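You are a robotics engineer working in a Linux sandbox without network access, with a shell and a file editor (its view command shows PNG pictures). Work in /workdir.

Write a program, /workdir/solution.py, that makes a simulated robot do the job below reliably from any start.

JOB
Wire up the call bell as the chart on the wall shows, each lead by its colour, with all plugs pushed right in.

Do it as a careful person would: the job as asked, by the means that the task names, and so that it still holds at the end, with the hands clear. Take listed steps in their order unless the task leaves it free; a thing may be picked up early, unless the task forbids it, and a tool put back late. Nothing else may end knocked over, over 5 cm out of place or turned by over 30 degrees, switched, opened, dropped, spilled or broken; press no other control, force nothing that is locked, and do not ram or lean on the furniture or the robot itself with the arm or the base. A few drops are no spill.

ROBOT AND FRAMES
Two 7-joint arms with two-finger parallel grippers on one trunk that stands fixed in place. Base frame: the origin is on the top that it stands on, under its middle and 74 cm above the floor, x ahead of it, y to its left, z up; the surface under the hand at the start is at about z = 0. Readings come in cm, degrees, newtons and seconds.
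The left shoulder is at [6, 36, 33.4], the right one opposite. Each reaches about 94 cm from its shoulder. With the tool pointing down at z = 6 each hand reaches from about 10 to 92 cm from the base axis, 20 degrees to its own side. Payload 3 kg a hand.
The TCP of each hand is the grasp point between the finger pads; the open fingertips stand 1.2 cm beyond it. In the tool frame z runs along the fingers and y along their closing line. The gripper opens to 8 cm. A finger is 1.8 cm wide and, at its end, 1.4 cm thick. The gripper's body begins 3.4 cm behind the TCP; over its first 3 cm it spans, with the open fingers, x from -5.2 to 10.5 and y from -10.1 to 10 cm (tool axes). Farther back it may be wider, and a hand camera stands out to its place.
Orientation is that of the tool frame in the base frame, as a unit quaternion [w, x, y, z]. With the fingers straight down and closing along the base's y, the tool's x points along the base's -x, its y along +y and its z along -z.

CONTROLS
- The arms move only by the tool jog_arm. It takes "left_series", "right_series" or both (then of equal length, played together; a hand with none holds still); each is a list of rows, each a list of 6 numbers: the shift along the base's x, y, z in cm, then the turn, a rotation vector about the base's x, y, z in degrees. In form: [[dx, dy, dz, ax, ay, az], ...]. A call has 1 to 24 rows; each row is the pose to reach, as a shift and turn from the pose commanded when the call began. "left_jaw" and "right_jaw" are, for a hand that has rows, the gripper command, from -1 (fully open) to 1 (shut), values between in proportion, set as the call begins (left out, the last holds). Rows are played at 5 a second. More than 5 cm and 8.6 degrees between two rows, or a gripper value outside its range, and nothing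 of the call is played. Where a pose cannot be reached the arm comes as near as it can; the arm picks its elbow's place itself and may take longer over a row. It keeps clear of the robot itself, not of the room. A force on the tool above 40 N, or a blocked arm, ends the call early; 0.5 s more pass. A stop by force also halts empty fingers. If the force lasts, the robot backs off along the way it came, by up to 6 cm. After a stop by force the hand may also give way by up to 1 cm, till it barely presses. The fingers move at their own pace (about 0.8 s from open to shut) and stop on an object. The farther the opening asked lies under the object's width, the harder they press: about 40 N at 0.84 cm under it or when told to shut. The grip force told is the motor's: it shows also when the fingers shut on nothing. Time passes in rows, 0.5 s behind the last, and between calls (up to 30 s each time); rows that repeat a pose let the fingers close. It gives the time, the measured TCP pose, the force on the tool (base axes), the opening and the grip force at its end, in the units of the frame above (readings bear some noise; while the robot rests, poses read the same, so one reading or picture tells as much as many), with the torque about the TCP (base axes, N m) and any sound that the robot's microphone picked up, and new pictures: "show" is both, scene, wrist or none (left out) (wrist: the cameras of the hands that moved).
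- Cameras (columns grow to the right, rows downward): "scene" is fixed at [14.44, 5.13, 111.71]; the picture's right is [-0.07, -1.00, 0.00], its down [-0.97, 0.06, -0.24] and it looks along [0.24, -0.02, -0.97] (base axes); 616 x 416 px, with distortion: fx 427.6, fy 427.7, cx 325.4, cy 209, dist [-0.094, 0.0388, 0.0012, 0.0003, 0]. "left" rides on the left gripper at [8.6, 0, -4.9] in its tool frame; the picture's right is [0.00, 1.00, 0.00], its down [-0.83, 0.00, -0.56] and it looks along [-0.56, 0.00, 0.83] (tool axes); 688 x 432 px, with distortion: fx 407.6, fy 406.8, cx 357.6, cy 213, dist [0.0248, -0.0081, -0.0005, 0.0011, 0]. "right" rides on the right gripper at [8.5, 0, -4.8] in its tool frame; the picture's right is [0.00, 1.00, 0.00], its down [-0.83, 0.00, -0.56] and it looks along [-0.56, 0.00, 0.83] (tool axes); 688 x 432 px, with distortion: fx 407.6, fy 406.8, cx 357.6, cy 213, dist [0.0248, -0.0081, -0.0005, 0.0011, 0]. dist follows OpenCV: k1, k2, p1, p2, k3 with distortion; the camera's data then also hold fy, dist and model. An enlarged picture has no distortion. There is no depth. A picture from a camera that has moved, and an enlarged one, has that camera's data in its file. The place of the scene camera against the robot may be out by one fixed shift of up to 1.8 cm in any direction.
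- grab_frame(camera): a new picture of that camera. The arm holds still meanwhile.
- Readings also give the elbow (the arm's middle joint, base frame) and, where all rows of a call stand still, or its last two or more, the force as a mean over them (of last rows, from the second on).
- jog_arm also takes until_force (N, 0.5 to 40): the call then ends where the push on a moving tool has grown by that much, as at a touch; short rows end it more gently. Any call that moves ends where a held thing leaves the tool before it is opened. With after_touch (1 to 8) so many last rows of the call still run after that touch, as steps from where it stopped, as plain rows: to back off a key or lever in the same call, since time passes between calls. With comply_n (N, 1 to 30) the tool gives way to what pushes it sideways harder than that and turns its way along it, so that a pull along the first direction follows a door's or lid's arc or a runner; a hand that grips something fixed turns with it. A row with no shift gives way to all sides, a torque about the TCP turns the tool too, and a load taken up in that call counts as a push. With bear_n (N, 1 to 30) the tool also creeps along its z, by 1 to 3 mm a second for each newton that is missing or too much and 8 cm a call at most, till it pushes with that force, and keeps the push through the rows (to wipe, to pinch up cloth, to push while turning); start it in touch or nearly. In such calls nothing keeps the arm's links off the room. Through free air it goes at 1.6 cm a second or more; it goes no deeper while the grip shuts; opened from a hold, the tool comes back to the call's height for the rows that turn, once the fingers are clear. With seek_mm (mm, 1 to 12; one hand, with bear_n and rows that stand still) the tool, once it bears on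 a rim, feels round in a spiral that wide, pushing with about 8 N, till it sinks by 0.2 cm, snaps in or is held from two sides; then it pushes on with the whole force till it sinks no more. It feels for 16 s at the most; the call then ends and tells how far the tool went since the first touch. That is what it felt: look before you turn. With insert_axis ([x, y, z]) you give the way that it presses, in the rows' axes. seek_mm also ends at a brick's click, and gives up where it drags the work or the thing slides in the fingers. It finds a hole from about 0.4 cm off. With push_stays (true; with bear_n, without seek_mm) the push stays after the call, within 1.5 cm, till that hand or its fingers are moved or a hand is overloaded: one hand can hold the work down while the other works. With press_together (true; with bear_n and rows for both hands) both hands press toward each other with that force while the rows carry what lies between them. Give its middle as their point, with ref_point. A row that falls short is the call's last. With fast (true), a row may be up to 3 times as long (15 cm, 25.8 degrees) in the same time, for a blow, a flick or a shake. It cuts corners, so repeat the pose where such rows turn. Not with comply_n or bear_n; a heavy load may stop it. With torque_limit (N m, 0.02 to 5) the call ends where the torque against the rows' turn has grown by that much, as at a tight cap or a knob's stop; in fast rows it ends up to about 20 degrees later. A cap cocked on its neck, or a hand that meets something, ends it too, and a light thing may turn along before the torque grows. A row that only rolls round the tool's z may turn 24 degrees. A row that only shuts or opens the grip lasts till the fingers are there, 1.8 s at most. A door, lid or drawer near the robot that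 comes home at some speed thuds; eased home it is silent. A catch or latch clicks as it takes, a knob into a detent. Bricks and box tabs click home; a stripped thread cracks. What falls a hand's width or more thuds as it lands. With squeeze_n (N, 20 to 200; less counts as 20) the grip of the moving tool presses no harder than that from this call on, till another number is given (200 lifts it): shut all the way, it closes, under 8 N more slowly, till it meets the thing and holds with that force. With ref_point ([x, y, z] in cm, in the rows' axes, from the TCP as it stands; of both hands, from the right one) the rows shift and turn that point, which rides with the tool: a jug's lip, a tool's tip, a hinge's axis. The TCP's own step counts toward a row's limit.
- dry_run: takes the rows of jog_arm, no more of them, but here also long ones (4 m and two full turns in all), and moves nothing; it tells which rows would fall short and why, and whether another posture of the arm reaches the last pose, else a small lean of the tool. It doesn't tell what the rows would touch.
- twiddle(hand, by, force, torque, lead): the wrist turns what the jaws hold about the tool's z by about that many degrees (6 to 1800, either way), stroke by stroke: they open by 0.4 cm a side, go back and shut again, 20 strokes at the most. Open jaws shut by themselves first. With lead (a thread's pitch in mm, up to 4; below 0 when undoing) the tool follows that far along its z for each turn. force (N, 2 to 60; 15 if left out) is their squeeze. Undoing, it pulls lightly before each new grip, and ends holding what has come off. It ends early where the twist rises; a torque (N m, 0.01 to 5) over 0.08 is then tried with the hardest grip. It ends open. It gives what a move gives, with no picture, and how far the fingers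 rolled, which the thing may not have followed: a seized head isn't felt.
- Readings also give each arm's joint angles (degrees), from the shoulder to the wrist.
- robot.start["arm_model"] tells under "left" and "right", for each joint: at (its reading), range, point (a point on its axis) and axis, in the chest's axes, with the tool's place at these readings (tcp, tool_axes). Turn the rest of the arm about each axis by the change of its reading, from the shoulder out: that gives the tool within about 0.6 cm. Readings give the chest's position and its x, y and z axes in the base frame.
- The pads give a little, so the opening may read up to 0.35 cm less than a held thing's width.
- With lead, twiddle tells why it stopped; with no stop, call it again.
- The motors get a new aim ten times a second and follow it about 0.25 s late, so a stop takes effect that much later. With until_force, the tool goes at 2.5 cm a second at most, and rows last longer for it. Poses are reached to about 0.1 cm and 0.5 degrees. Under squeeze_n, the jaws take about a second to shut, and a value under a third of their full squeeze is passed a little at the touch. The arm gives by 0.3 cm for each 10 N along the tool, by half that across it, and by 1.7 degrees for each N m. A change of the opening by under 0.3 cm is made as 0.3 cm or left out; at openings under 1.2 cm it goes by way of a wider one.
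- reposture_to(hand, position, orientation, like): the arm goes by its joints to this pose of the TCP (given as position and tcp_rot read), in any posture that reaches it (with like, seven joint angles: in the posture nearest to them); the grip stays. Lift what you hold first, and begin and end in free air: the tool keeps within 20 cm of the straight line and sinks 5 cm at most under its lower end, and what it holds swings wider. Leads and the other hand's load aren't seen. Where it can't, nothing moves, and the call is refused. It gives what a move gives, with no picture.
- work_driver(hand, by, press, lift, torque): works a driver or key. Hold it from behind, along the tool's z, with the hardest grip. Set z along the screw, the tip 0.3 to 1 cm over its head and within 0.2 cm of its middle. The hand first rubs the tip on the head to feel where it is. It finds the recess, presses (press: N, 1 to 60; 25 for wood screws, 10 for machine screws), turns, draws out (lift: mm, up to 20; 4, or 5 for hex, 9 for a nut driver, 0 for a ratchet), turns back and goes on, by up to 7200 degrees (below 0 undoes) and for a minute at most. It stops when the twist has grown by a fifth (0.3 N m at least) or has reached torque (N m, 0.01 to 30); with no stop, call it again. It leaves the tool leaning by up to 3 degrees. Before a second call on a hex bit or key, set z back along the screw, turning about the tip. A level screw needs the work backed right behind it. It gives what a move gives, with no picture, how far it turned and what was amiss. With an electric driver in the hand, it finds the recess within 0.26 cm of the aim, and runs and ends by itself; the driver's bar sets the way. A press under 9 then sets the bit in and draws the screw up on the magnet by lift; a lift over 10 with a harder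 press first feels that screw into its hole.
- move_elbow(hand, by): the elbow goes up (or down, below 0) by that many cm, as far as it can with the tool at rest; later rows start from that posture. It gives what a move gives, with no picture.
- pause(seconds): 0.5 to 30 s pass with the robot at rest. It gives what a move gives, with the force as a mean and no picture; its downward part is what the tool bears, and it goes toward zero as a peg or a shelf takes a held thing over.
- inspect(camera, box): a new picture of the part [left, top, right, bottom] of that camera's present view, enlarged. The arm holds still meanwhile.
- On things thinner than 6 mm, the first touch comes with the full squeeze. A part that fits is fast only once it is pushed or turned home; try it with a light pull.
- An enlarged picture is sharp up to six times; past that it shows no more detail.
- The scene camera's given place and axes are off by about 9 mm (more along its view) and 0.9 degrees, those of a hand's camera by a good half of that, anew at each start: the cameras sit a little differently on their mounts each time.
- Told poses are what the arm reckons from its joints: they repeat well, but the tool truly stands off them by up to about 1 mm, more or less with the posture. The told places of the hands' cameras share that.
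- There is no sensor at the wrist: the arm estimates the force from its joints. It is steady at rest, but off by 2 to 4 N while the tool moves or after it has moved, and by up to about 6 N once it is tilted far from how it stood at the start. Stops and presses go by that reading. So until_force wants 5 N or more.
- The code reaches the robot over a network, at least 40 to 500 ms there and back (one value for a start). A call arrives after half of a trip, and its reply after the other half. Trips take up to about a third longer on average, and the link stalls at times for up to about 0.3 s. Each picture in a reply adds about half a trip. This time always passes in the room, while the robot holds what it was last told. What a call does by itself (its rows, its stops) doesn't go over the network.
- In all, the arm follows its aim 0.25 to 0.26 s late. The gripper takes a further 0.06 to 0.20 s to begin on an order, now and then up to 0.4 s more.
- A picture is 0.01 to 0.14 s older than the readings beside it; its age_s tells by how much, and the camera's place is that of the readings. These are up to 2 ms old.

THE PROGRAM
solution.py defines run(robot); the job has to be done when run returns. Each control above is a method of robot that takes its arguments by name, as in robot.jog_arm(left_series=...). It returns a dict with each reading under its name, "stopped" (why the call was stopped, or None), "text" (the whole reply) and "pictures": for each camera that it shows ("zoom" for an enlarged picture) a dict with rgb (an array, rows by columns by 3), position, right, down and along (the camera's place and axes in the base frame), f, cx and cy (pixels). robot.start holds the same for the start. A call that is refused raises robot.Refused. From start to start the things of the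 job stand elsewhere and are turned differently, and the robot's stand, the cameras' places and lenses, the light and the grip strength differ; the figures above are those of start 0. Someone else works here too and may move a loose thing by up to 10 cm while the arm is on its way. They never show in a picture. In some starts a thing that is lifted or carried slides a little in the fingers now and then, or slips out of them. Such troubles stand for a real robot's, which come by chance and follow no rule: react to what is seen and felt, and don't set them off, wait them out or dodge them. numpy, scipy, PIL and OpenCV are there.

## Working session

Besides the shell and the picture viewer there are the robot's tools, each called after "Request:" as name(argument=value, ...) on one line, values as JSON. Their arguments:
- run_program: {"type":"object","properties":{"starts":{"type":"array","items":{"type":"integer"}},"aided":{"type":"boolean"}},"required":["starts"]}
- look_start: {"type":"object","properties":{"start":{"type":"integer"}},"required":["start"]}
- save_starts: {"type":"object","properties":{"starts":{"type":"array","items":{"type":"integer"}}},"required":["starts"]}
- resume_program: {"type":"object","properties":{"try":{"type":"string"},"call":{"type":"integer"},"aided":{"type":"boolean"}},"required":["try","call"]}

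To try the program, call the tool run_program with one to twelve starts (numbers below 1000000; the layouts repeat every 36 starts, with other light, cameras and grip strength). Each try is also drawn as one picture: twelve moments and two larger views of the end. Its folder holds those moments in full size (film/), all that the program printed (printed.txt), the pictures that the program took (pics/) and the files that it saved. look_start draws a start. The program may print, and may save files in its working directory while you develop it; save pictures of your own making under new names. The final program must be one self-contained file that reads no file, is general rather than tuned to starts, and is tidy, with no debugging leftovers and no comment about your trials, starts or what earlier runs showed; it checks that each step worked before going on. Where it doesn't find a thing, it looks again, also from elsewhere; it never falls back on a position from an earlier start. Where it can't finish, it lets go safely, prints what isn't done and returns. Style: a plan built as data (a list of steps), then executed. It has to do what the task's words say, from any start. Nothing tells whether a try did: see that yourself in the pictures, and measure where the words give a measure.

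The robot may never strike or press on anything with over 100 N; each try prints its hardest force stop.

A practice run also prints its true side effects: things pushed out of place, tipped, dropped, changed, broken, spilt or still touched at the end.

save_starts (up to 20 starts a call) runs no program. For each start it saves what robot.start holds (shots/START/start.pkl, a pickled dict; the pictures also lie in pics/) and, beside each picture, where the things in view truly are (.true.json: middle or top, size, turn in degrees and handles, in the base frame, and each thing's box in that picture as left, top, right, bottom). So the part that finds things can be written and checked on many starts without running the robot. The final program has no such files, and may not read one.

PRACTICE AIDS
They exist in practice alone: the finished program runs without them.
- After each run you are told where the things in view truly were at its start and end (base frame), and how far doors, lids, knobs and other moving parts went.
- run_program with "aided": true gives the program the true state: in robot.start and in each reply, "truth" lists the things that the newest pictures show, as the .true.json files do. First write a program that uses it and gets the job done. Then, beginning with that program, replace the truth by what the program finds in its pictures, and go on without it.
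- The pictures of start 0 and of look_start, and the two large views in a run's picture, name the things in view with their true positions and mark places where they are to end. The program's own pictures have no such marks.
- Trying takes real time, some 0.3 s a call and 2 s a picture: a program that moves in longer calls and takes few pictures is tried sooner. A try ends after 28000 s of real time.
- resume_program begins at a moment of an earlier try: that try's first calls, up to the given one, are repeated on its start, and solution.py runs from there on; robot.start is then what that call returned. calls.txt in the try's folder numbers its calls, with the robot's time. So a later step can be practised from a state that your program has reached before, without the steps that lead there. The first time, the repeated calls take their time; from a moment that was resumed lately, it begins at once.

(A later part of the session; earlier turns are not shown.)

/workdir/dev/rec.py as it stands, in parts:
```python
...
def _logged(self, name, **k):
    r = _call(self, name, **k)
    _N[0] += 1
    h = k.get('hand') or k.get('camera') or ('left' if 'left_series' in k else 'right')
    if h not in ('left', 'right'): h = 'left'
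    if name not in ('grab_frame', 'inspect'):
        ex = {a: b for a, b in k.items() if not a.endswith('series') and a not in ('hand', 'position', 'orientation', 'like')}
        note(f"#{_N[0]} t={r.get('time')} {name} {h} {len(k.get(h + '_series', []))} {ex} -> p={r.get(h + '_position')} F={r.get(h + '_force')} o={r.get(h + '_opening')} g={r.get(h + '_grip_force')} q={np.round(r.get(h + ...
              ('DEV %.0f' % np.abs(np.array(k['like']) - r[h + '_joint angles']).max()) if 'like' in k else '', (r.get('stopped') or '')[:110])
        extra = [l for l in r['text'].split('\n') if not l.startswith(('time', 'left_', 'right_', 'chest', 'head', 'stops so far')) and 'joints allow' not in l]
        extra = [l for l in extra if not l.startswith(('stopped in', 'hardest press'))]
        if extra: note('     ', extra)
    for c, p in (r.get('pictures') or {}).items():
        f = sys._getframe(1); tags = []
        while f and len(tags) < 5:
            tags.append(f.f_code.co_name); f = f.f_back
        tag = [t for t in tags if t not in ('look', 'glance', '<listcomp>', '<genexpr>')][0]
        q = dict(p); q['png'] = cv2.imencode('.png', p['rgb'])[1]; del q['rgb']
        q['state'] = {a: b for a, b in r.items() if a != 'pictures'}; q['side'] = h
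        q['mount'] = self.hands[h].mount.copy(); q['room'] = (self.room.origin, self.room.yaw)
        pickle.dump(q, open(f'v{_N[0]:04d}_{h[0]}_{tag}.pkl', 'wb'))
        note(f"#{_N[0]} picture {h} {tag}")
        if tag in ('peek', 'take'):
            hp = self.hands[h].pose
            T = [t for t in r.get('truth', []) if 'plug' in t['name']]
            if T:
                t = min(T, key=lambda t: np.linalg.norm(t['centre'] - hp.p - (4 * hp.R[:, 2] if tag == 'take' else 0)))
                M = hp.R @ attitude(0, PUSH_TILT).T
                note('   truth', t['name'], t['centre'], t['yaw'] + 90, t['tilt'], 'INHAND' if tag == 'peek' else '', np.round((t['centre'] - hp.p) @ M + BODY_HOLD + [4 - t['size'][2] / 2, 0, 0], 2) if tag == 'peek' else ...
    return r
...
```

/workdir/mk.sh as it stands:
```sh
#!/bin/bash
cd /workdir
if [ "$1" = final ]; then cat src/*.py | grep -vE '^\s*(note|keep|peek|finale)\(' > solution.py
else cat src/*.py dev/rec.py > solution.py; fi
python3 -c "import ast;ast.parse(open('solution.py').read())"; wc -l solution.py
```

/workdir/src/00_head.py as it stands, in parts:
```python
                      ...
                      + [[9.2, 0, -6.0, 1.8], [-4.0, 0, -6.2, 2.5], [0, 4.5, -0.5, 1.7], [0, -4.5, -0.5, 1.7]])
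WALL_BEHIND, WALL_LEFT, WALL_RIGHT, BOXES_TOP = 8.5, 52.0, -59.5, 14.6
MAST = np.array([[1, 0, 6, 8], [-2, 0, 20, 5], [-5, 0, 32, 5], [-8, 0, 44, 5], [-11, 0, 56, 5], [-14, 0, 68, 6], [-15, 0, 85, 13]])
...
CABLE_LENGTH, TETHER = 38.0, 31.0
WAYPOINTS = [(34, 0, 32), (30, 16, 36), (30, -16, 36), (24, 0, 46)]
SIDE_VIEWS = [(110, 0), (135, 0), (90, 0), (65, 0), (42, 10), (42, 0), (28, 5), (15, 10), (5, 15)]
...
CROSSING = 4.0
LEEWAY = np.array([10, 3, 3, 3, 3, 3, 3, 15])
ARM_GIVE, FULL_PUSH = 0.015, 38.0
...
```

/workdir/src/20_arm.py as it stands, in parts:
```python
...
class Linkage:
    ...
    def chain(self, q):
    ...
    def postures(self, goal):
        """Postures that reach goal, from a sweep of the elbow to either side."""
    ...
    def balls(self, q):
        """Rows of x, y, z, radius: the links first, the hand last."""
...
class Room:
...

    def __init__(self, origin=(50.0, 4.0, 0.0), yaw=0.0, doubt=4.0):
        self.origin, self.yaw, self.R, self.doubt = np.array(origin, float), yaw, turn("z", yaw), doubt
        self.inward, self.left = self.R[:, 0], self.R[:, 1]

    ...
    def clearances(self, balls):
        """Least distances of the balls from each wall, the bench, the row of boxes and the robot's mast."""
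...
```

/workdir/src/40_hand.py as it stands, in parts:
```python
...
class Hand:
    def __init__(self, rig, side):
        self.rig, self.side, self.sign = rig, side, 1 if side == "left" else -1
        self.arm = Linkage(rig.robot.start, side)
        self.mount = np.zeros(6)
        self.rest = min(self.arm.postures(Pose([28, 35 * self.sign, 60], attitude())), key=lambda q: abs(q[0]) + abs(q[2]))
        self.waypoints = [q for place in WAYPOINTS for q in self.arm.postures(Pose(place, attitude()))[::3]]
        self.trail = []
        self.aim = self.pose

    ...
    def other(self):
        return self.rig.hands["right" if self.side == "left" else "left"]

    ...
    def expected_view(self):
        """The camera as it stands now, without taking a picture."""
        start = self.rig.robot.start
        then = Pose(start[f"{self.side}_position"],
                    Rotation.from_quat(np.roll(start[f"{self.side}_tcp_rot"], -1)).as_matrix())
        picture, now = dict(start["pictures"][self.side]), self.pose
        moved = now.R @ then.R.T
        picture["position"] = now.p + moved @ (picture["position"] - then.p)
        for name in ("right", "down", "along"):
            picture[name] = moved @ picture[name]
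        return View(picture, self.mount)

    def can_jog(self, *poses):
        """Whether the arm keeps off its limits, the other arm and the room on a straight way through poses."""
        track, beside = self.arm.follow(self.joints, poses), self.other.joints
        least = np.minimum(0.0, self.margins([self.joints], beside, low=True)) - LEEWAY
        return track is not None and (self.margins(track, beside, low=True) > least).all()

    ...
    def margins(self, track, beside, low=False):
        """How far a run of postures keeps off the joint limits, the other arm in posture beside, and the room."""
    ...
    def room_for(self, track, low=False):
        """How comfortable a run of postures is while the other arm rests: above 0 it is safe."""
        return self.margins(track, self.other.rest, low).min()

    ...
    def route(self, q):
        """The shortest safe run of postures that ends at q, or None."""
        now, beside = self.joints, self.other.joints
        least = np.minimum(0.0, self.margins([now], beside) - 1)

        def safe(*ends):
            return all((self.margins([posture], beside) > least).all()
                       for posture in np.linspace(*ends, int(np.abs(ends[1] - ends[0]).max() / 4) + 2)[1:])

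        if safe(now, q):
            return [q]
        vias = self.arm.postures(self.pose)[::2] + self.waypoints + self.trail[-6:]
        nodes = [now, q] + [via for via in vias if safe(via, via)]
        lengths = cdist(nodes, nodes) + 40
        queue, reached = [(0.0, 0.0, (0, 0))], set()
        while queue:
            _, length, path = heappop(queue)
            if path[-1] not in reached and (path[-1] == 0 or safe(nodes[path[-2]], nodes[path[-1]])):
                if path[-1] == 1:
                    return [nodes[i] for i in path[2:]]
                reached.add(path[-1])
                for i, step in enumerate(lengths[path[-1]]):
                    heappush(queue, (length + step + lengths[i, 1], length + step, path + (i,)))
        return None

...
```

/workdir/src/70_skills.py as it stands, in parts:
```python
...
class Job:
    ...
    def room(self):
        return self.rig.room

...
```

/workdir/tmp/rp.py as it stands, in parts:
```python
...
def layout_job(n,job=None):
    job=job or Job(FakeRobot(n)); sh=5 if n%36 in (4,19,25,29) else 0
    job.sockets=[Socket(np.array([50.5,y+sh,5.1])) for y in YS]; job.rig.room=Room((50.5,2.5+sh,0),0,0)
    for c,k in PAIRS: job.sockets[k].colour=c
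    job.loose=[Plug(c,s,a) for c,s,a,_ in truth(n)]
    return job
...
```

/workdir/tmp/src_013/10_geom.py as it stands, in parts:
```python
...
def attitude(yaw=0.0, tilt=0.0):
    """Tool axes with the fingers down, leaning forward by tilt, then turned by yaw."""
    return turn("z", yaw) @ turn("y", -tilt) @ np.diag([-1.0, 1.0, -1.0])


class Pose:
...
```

```bash
cd /workdir && cat tmp/rp.py | head -60; tail -3 runs/016_start28/log.txt | cut -c1-600; grep -l "leant" runs/*/log.txt; grep -h -B1 "leant" runs/*/log.txt | cut -c1-260
```

```text
# replay helpers
exec(open('/workdir/tmp/ld.py').read())
import re
def note(*a): print(*a)
class FakeRobot:
    class Refused(Exception): pass
    def __init__(s,n): s.start=pickle.load(open(f'/workdir/shots/{n%36}/start.pkl','rb'))
PAIRS = [('blue', 9), ('blue', 3), ('yellow', 10), ('yellow', 5), ('red', 7), ('red', 2), ('green', 6), ('green', 4), ('black', 1), ('black', 0)]
YS=[30.5,19.5,14,9.5,5,0.5,-7.5,-12,-16.5,-21,-25.5]
def layout_job(n,job=None):
    job=job or Job(FakeRobot(n)); sh=5 if n%36 in (4,19,25,29) else 0
    job.sockets=[Socket(np.array([50.5,y+sh,5.1])) for y in YS]; job.rig.room=Room((50.5,2.5+sh,0),0,0)
    for c,k in PAIRS: job.sockets[k].colour=c
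    job.loose=[Plug(c,s,a) for c,s,a,_ in truth(n)]
    return job
def replay(a):
    r,n=a.split(':'); n=int(n); r=glob.glob(f'/workdir/runs/{r}')[0]
    job=Job(FakeRobot(int(re.findall(r'start(\d+)',r)[0])))
    s=pickle.load(open(f'{r}/s{n:04d}.pk','rb'))
    job.rig.room=Room(*s['room'],0); job.loose=[Plug(*p) for p in s['loose']]
    for d in s['sockets']:
        k=Socket(d['place']); vars(k).update(d); job.sockets.append(k)
    fs=[f for f in sorted(glob.glob(r+'/v*_study.pkl')) if int(os.path.basename(f)[1:5])<=n][-3:]
    views=[loadv(f) for f in fs]
    boards=[BoardMap(v,job.room) for v in views]
    pl=[Plug(*p) for p,_ in s['spots']]
    scene=Scene(boards,np.mean([p.middle for p in pl],0),[Plug(*p) for p in s['found']],job.solid()); spots=[]
    for p,(_,k) in zip(pl,s['spots']):
        k=job.sockets[k]; other=next(e for e in job.ends(p.colour) if e is not k)
        spots.append(Spot(scene,p,k,other if spots or other.filled else None,None if other.filled else max([l for l in job.loose if l.colour==p.colour],key=lambda l:np.linalg.norm(l.middle-p.middle))))
    return job,spots,views
#84 t=491.3 reposture_to left 0 {} -> p=[45.97, 9.75, 20.98] F=[0.7, 0.4, 3.3] o=2.37 g=0.2 q=[60, -6, -28, 150, -46, 19, 72] DEV 3 
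#85 t=494.2 reposture_to left 0 {} -> p=[46.32, 22.66, 42.09] F=[1.5, 0.2, 1.0] o=2.37 g=0.0 q=[39, -31, -11, 139, -29, 66, 28] DEV 45 stopped (left hand): the arm was blocked; the commanded pose is now the measured one
      ['the left forearm leant on something, up to 74 N', 'stopped (left hand): the arm was blocked; the commanded pose is now the measured one']
runs/010_start8/log.txt
runs/016_start28/log.txt
#289 t=569.1 jog_arm left 6 {} -> p=[41.35, 13.64, 18.72] F=[1.5, -0.5, 2.0] o=2.41 g=0.1 q=[91, -21, -63, 157, -70, 30, 87]  stopped in row 6 (left hand): the arm was blocked (forearm on something outside); the commanded pose is now th
      ['the left forearm leant on something, up to 142 N', 'hardest press of base, trunk or arm so far: 140 N']
--
#85 t=494.2 reposture_to left 0 {} -> p=[46.32, 22.66, 42.09] F=[1.5, 0.2, 1.0] o=2.37 g=0.0 q=[39, -31, -11, 139, -29, 66, 28] DEV 45 stopped (left hand): the arm was blocked; the commanded pose is now the measured one
      ['the left forearm leant on something, up to 74 N', 'stopped (left hand): the arm was blocked; the commanded pose is now the measured one']
```

View /workdir/runs/016_start28/film.png

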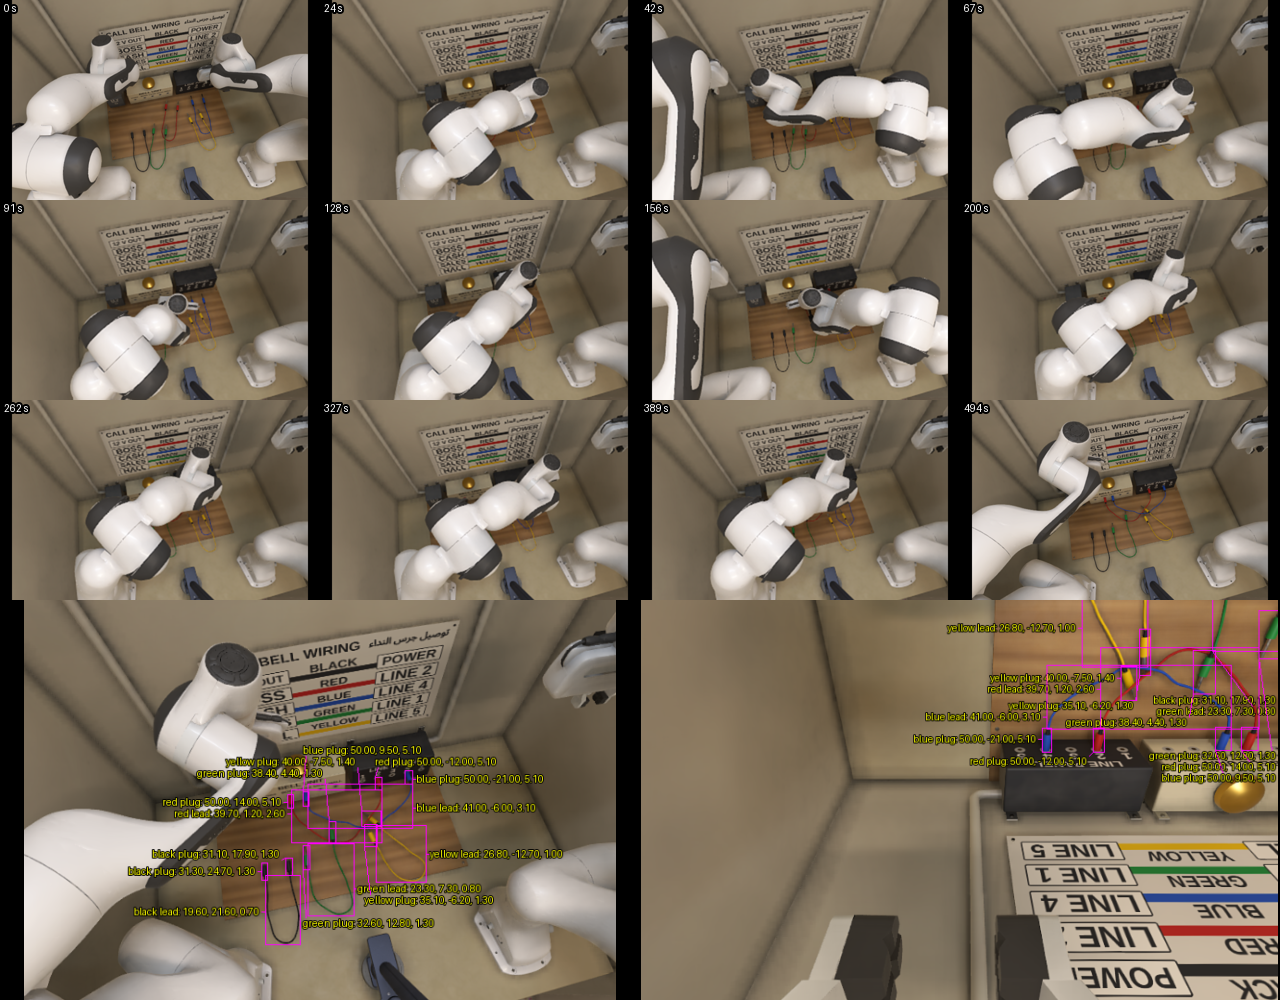

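```bash
cd /workdir && cat tmp/ld.py | head -20; cat > tmp/lean.py <<'EOF'
exec(open('/workdir/tmp/rp.py').read())
np.set_printoptions(precision=1, suppress=True, linewidth=200)
for n,q in ((28,[39,-31,-11,139,-29,66,28]),(8,[91,-21,-63,157,-70,30,87])):
    job=layout_job(n); h=job.rig.hands['left']
    q=np.array(q,float); b=h.arm.balls(q)
    print(n, h.arm.chain(q)[0].p); print(h.arm.chain(q)[1]); print(b[:12]); print(job.room.clearances(b))
    print(job.rig.robot.start['pictures']['scene']['position'])
job=layout_job(28); h=job.rig.hands['left']
for q in np.linspace([60,-6,-28,150,-46,19,72],h.rest,12):
    b=h.arm.balls(q); print(np.round(q), h.arm.chain(q)[0].p, job.room.clearances(b), b[10,:3], b[8,:3], b[9,:3])
EOF
python3 tmp/lean.py; tail -12 runs/016_start28/calls.txt | cut -c1-250
```

```text
import sys,glob,pickle,json,os,time
exec(''.join(open(f).read() for f in sorted(glob.glob('/workdir/src/*.py'))))
def loadv(f,mount=None):
    d=pickle.load(open(f,'rb')); d['rgb']=cv2.imdecode(d['png'],1)
    v=View(d,d['mount'] if mount is None else mount); v.side=d['side']; v.state=d['state']; v.file=f; return v
def save(f,rgb): cv2.imwrite(f,np.clip(rgb,0,255).astype(np.uint8)[...,::-1])
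np.set_printoptions(precision=2,suppress=True,linewidth=200)
def truth(n):
    out=[]
    for c in ('scene','left','right'):
        for t in json.load(open(f'/workdir/shots/{n%36}/pics/000_{c}.true.json'))['things']:
            if 'plug' in t['name'] and not any(np.allclose(t['centre'],o[3]) for o in out):
                a=np.array([np.cos(np.radians(t['yaw']+90)),np.sin(np.radians(t['yaw']+90)),0]); L=t['size'][2]
                out.append((t['name'].split()[0],np.array(t['centre'])+a*(4-L/2),a,t['centre']))
    return out
def roomof(f):
    d=pickle.load(open(f,'rb')); return Room(d['room'][0],d['room'][1],0)
def vtruth(v):
    out=[]
    for t in v.state.get('truth',[]):
28 [46.2 22.8 41.8]
[[ 6.  36.  33.4]
 [ 6.  36.  33.4]
 [-6.7 46.2 60.5]
 [-0.3 43.1 64.6]
 [33.5 23.5 60.3]
 [33.5 23.5 60.3]
 [43.2 20.4 51. ]]
[[ 6.  36.  33.4  9. ]
 [-0.3 41.1 46.9  7.5]
 [-6.7 46.2 60.5  7. ]
 [ 2.7 48.3 64.1  7. ]
 [-3.2 37.9 65.2  7. ]
 [ 2.4 42.5 72.4  7. ]
 [11.7 36.8 68.8  7.5]
 [22.6 30.1 64.6 10. ]
 [37.  27.8 62.6  7. ]
 [30.  19.2 58.1  7. ]
 [39.2 17.  64.   5.5]
 [41.8 19.1 55.6  7. ]]
[ 8.4 -0.8 67.7 24.4 25.1 23.7]
[ -2.7  11.9 106. ]
8 [41.3 13.4 18.9]
[[ 6.  36.  33.4]
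 [ 6.  36.  33.4]
 [ 6.2 47.3 62.9]
 [13.5 43.7 64.3]
 [33.3 22.3 37.9]
 [33.3 22.3 37.9]
 [37.5 13.4 28.2]]
[[ 6.  36.  33.4  9. ]
 [ 6.1 41.7 48.2  7.5]
 [ 6.2 47.3 62.9  7. ]
 [16.3 48.6 62.3  7. ]
 [10.7 38.8 66.2  7. ]
 [20.2 41.5 68.5  7. ]
 [24.1 35.7 59.3  7.5]
 [28.7 29.  48.6 10. ]
 [38.8 22.5 40.2  7. ]
 [27.7 22.1 35.7  7. ]
 [32.3 13.5 41.1  5.5]
 [35.7 13.5 32.8  7. ]]
[13.2 -1.1 59.5 17.6  8.8 23.7]
[-9.2  1.3 86. ]
[ 60.  -6. -28. 150. -46.  19.  72.] [45.8  9.  21.4] [ 9.6  7.9 55.3 20.1  6.9 22. ] [36.   9.7 43.4] [40.4 19.8 41.3] [29.9 16.3 36.8]
[ 55. -10. -25. 147. -42.  27.  66.] [48.7 12.2 25.2] [ 6.7  5.7 58.1 23.8  9.4 22.7] [38.8 11.3 47. ] [41.5 21.9 45.1] [31.7 16.8 40.4]
[ 50. -14. -23. 145. -38.  36.  59.] [50.6 15.9 29. ] [ 4.7  3.8 61.4 24.4 12.9 23.1] [41.2 13.5 51. ] [42.2 24.4 49. ] [33.3 17.8 44.4]
[ 44. -19. -20. 142. -33.  44.  53.] [51.5 19.7 33. ] [ 3.5  2.1 64.9 24.4 16.7 23.4] [42.9 16.2 55.1] [42.2 27.1 53. ] [34.3 19.1 48.7]
[ 39. -23. -18. 140. -29.  52.  47.] [51.3 23.4 36.9] [ 3.4  0.9 68.5 24.4 20.5 23.4] [43.9 19.3 59.3] [41.6 29.9 57. ] [34.8 20.8 53.1]
[ 34. -27. -15. 137. -25.  61.  40.] [50.2 26.9 40.7] [ 4.1  0.1 72.  24.4 24.3 23.3] [44.  22.6 63.5] [40.3 32.7 61. ] [34.6 22.7 57.5]
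[ 29. -31. -13. 134. -21.  69.  34.] [48.1 30.  44.5] [ 5.8 -0.3 74.6 24.4 28.1 23.1] [43.3 25.8 67.6] [38.2 35.4 64.9] [33.7 24.6 62. ]
[ 23. -35. -10. 132. -17.  77.  28.] [45.2 32.4 48.1] [ 8.3 -0.2 76.5 24.4 32.  22.6] [41.6 28.9 71.6] [35.5 37.7 68.6] [32.1 26.5 66.4]
[ 18. -39.  -8. 129. -13.  86.  22.] [41.6 34.2 51.5] [11.6  0.3 78.  24.4 36.2 22.1] [39.2 31.5 75.2] [32.2 39.6 72.1] [29.7 28.  70.5]
[ 13. -44.  -5. 126.  -8.  94.  15.] [37.5 35.3 54.7] [15.4  1.3 79.1 24.4 39.3 21.5] [36.  33.5 78.6] [28.4 41.  75.3] [26.6 29.1 74.3]
[  8. -48.  -3. 124.  -4. 102.   9.] [32.9 35.5 57.5] [19.5  2.7 79.6 24.4 39.3 20.6] [32.2 34.7 81.5] [24.1 41.6 78.2] [23.  29.6 77.8]
[  3. -52.  -0. 121.  -0. 111.   3.] [28. 35. 60.] [24.   4.6 79.4 24.4 39.3 19.1] [28. 35. 84.] [19.5 41.4 80.7] [18.9 29.4 80.7]
196 455.1 s jog_arm
197 456.7 s jog_arm
198 472.6 s jog_arm
199 472.7 s inspect
200 475.4 s jog_arm
201 478.4 s jog_arm
202 479.5 s jog_arm
203 481.1 s jog_arm
204 483.9 s jog_arm
205 489.5 s jog_arm
206 491.3 s reposture_to
207 494.2 s reposture_to
```

```bash
cd /workdir && cat > tmp/wl.py <<'EOF'
exec(open('/workdir/tmp/rp.py').read())
np.set_printoptions(precision=1, suppress=True, linewidth=200)
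rows=[]; jobs={}
for r in sorted(glob.glob(sys.argv[1])):
    n=int(re.findall(r'start(\d+)',r)[0])
    if not os.path.exists(r+'/log.txt'): continue
    job=jobs[n]=jobs.get(n) or layout_job(n)
    last={}
    for l in open(r+'/log.txt'):
        m=re.match(r'#(\d+) t=\S+ (\w+) (left|right) .* q=\[([^\]]*)\]',l)
        if not m: continue
        q=np.array(m[4].split(','),float); h=job.rig.hands[m[3]]
        if len(q)!=7: continue
        if m[3] in last:
            tr=np.linspace(last[m[3]],q,9) if m[2]=='reposture_to' else [q]
            c=np.array([job.room.clearances(h.arm.balls(x)[:10]) for x in tr])
            rows.append((os.path.basename(r),int(m[1]),m[2],m[3],c.min(0),c[-1]))
        last[m[3]]=q
for k,name in enumerate(['behind','left','right','bench','boxes','mast']):
    s=sorted(rows,key=lambda x:x[4][k]); v=np.array([x[4][k] for x in rows])
    print(name,len(v),'n<2:',(v<2).sum(),'n<1:',(v<1).sum(),'ends<2:',sum(x[5][k]<2 for x in rows))
    for x in s[:6]: print('   ',x[:4],round(x[4][k],1),round(x[5][k],1))
EOF
python3 tmp/wl.py '/workdir/runs/01[0-6]*'
```

```text
behind 6696 n<2: 0 n<1: 0 ends<2: 0
    ('011_start8', 426, 'reposture_to', 'right') 2.6 32.6
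    ('010_start8', 500, 'reposture_to', 'right') 3.7 32.7
    ('011_start8', 355, 'reposture_to', 'left') 3.9 16.0
    ('010_start1', 135, 'reposture_to', 'left') 4.0 32.6
    ('011_start8', 511, 'reposture_to', 'right') 4.1 32.7
    ('013_start5', 160, 'reposture_to', 'left') 4.2 14.2
left 6696 n<2: 213 n<1: 90 ends<2: 30
    ('010_start8', 289, 'jog_arm', 'left') -1.1 -1.1
    ('010_start8', 290, 'reposture_to', 'left') -1.1 3.4
    ('010_start8', 291, 'reposture_to', 'left') -1.0 4.8
    ('016_start28', 85, 'reposture_to', 'left') -0.8 -0.8
    ('011_start1', 94, 'reposture_to', 'left') -0.3 4.5
    ('012_start1', 72, 'reposture_to', 'left') -0.2 9.5
right 6696 n<2: 96 n<1: 36 ends<2: 11
    ('013_start5', 309, 'jog_arm', 'right') -0.8 -0.8
    ('013_start5', 310, 'reposture_to', 'right') -0.8 12.0
    ('010_start1', 3, 'reposture_to', 'right') -0.0 7.0
    ('013_start4', 498, 'reposture_to', 'right') 0.1 2.0
    ('011_start1', 3, 'reposture_to', 'right') 0.1 7.3
    ('012_start1', 3, 'reposture_to', 'right') 0.1 7.3
bench 6696 n<2: 0 n<1: 0 ends<2: 0
    ('013_start4', 111, 'jog_arm', 'right') 9.4 9.4
    ('013_start25', 150, 'jog_arm', 'right') 9.4 9.4
    ('013_start25', 151, 'jog_arm', 'right') 9.4 9.4
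    ('012_start8', 326, 'jog_arm', 'left') 9.5 9.5
    ('012_start8', 327, 'jog_arm', 'left') 9.5 9.5
    ('013_start0', 84, 'jog_arm', 'right') 9.5 9.5
boxes 6696 n<2: 0 n<1: 0 ends<2: 0
    ('013_start4', 241, 'jog_arm', 'right') 4.9 4.9
    ('013_start4', 242, 'jog_arm', 'right') 4.9 4.9
    ('011_start1', 287, 'jog_arm', 'right') 4.9 4.9
    ('011_start1', 288, 'jog_arm', 'right') 4.9 4.9
    ('011_start8', 59, 'jog_arm', 'left') 5.5 5.5
    ('011_start8', 60, 'jog_arm', 'left') 5.5 5.5
mast 6696 n<2: 80 n<1: 37 ends<2: 75
    ('012_start1', 154, 'jog_arm', 'left') -2.3 -2.3
    ('012_start1', 156, 'jog_arm', 'left') -1.4 -1.4
    ('012_start1', 157, 'jog_arm', 'left') -1.4 -1.4
    ('013_start25', 331, 'jog_arm', 'right') -1.2 -1.2
    ('013_start25', 330, 'jog_arm', 'right') -1.1 -1.1
    ('013_start25', 328, 'jog_arm', 'right') -0.6 -0.6
```

```bash
cd /workdir && python3 - <<'EOF'
import re
def sub(f,a,b):
    s=open(f).read(); assert s.count(a)==1,(f,a,s.count(a)); open(f,'w').write(s.replace(a,b))
sub('src/00_head.py','8.5, 52.0, -59.5, 14.6','8.5, 50.0, -57.5, 14.6')
sub('src/00_head.py','LEEWAY = np.array([10, 3, 3, 3, 3, 3, 3, 15])','LEEWAY = np.array([10, 3, 3, 8, 8, 3, 3, 15])')
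sub('src/00_head.py','WAYPOINTS = [(34, 0, 32), (30, 16, 36), (30, -16, 36), (24, 0, 46)]','WAYPOINTS = [(34, 0, 32), (30, 16, 36), (30, -16, 36), (24, 0, 46), (42, 32, 40)]')
sub('src/20_arm.py','doubt=4.0','doubt=3.0')
sub('src/40_hand.py','self.waypoints = [q for place in WAYPOINTS for q in self.arm.postures(Pose(place, attitude()))[::3]]',
 'self.waypoints = [q for x, y, z in WAYPOINTS for q in self.arm.postures(Pose([x, y * self.sign, z], attitude()))[::3]]')
sub('src/40_hand.py','least = np.minimum(0.0, self.margins([self.joints], beside, low=True)) - LEEWAY','least = np.minimum(-LEEWAY, self.margins([self.joints], beside, low=True) - 2)')
sub('src/40_hand.py','least = np.minimum(0.0, self.margins([now], beside) - 1)','least = np.minimum(0.0, np.minimum(self.margins([now], beside), self.margins([self.rest], self.other.rest)) - 2)')
EOF
cat > tmp/rt.py <<'EOF'
exec(open('/workdir/tmp/rp.py').read())
import multiprocessing as mp
np.set_printoptions(precision=1, suppress=True, linewidth=200)
def one(r):
    n=int(re.findall(r'start(\d+)',r)[0]); job=layout_job(n); out=[]
    L=[]
    for l in open(r+'/log.txt'):
        m=re.match(r'#(\d+) t=\S+ (\w+) (left|right) .* q=\[([^\]]*)\]',l)
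        if m and m[4].count(',')==6: L.append((int(m[1]),m[2],m[3],np.array(m[4].split(','),float)))
    st=job.rig.state=dict(job.rig.state)
    def put(side,q):
        p=job.rig.hands[side].arm.chain(q)[0]
        st[side+'_joint angles']=q; st[side+'_position']=p.p; st[side+'_tcp_rot']=np.roll(Rotation.from_matrix(p.R).as_quat(),1)
    i=0
    while i<len(L):
        c,k,side,q=L[i]; j=i
        if k=='reposture_to':
            while j+1<len(L) and L[j+1][1:3]==(k,side): j+=1
            h=job.rig.hands[side]; goal=L[j][3]
            if np.abs(goal-h.rest).max()<8: goal=h.rest
            if goal is h.rest or h.room_for([goal])>0:
                t=time.time(); route=h.route(goal)
                out.append((os.path.basename(r),c,side,goal is h.rest,j-i+1,route and len(route),time.time()-t,h.joints,goal))
            else: out.append((os.path.basename(r),c,side,False,j-i+1,-1,0,h.joints,goal))
        put(side,L[j][3]); i=j+1
    return out
rows=sum(mp.Pool(4).map(one,sorted(glob.glob(sys.argv[1]))),[])
print(len(rows),Counter((x[3],x[5]) for x in rows),'old legs',sum(x[4] for x in rows),'new',sum(abs(x[5] or 0) for x in rows),'tmax',max(x[6] for x in rows))
for x in rows:
    if x[5] is None: print(x)
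EOF
nproc; time python3 tmp/rt.py '/workdir/runs/01[236]*'
```

```text
2
1498 Counter({(False, 1): 1183, (True, 2): 132, (False, 2): 113, (True, 1): 68, (False, -1): 2}) old legs 1680 new 1743 tmax 0.9674828052520752
real	0m37.805s
user	1m10.695s
sys	0m0.174s
```

```bash
cd /workdir && ./mk.sh && rm -rf tmp/src_017 && cp -r src tmp/src_017
```

```text
1601 solution.py
```

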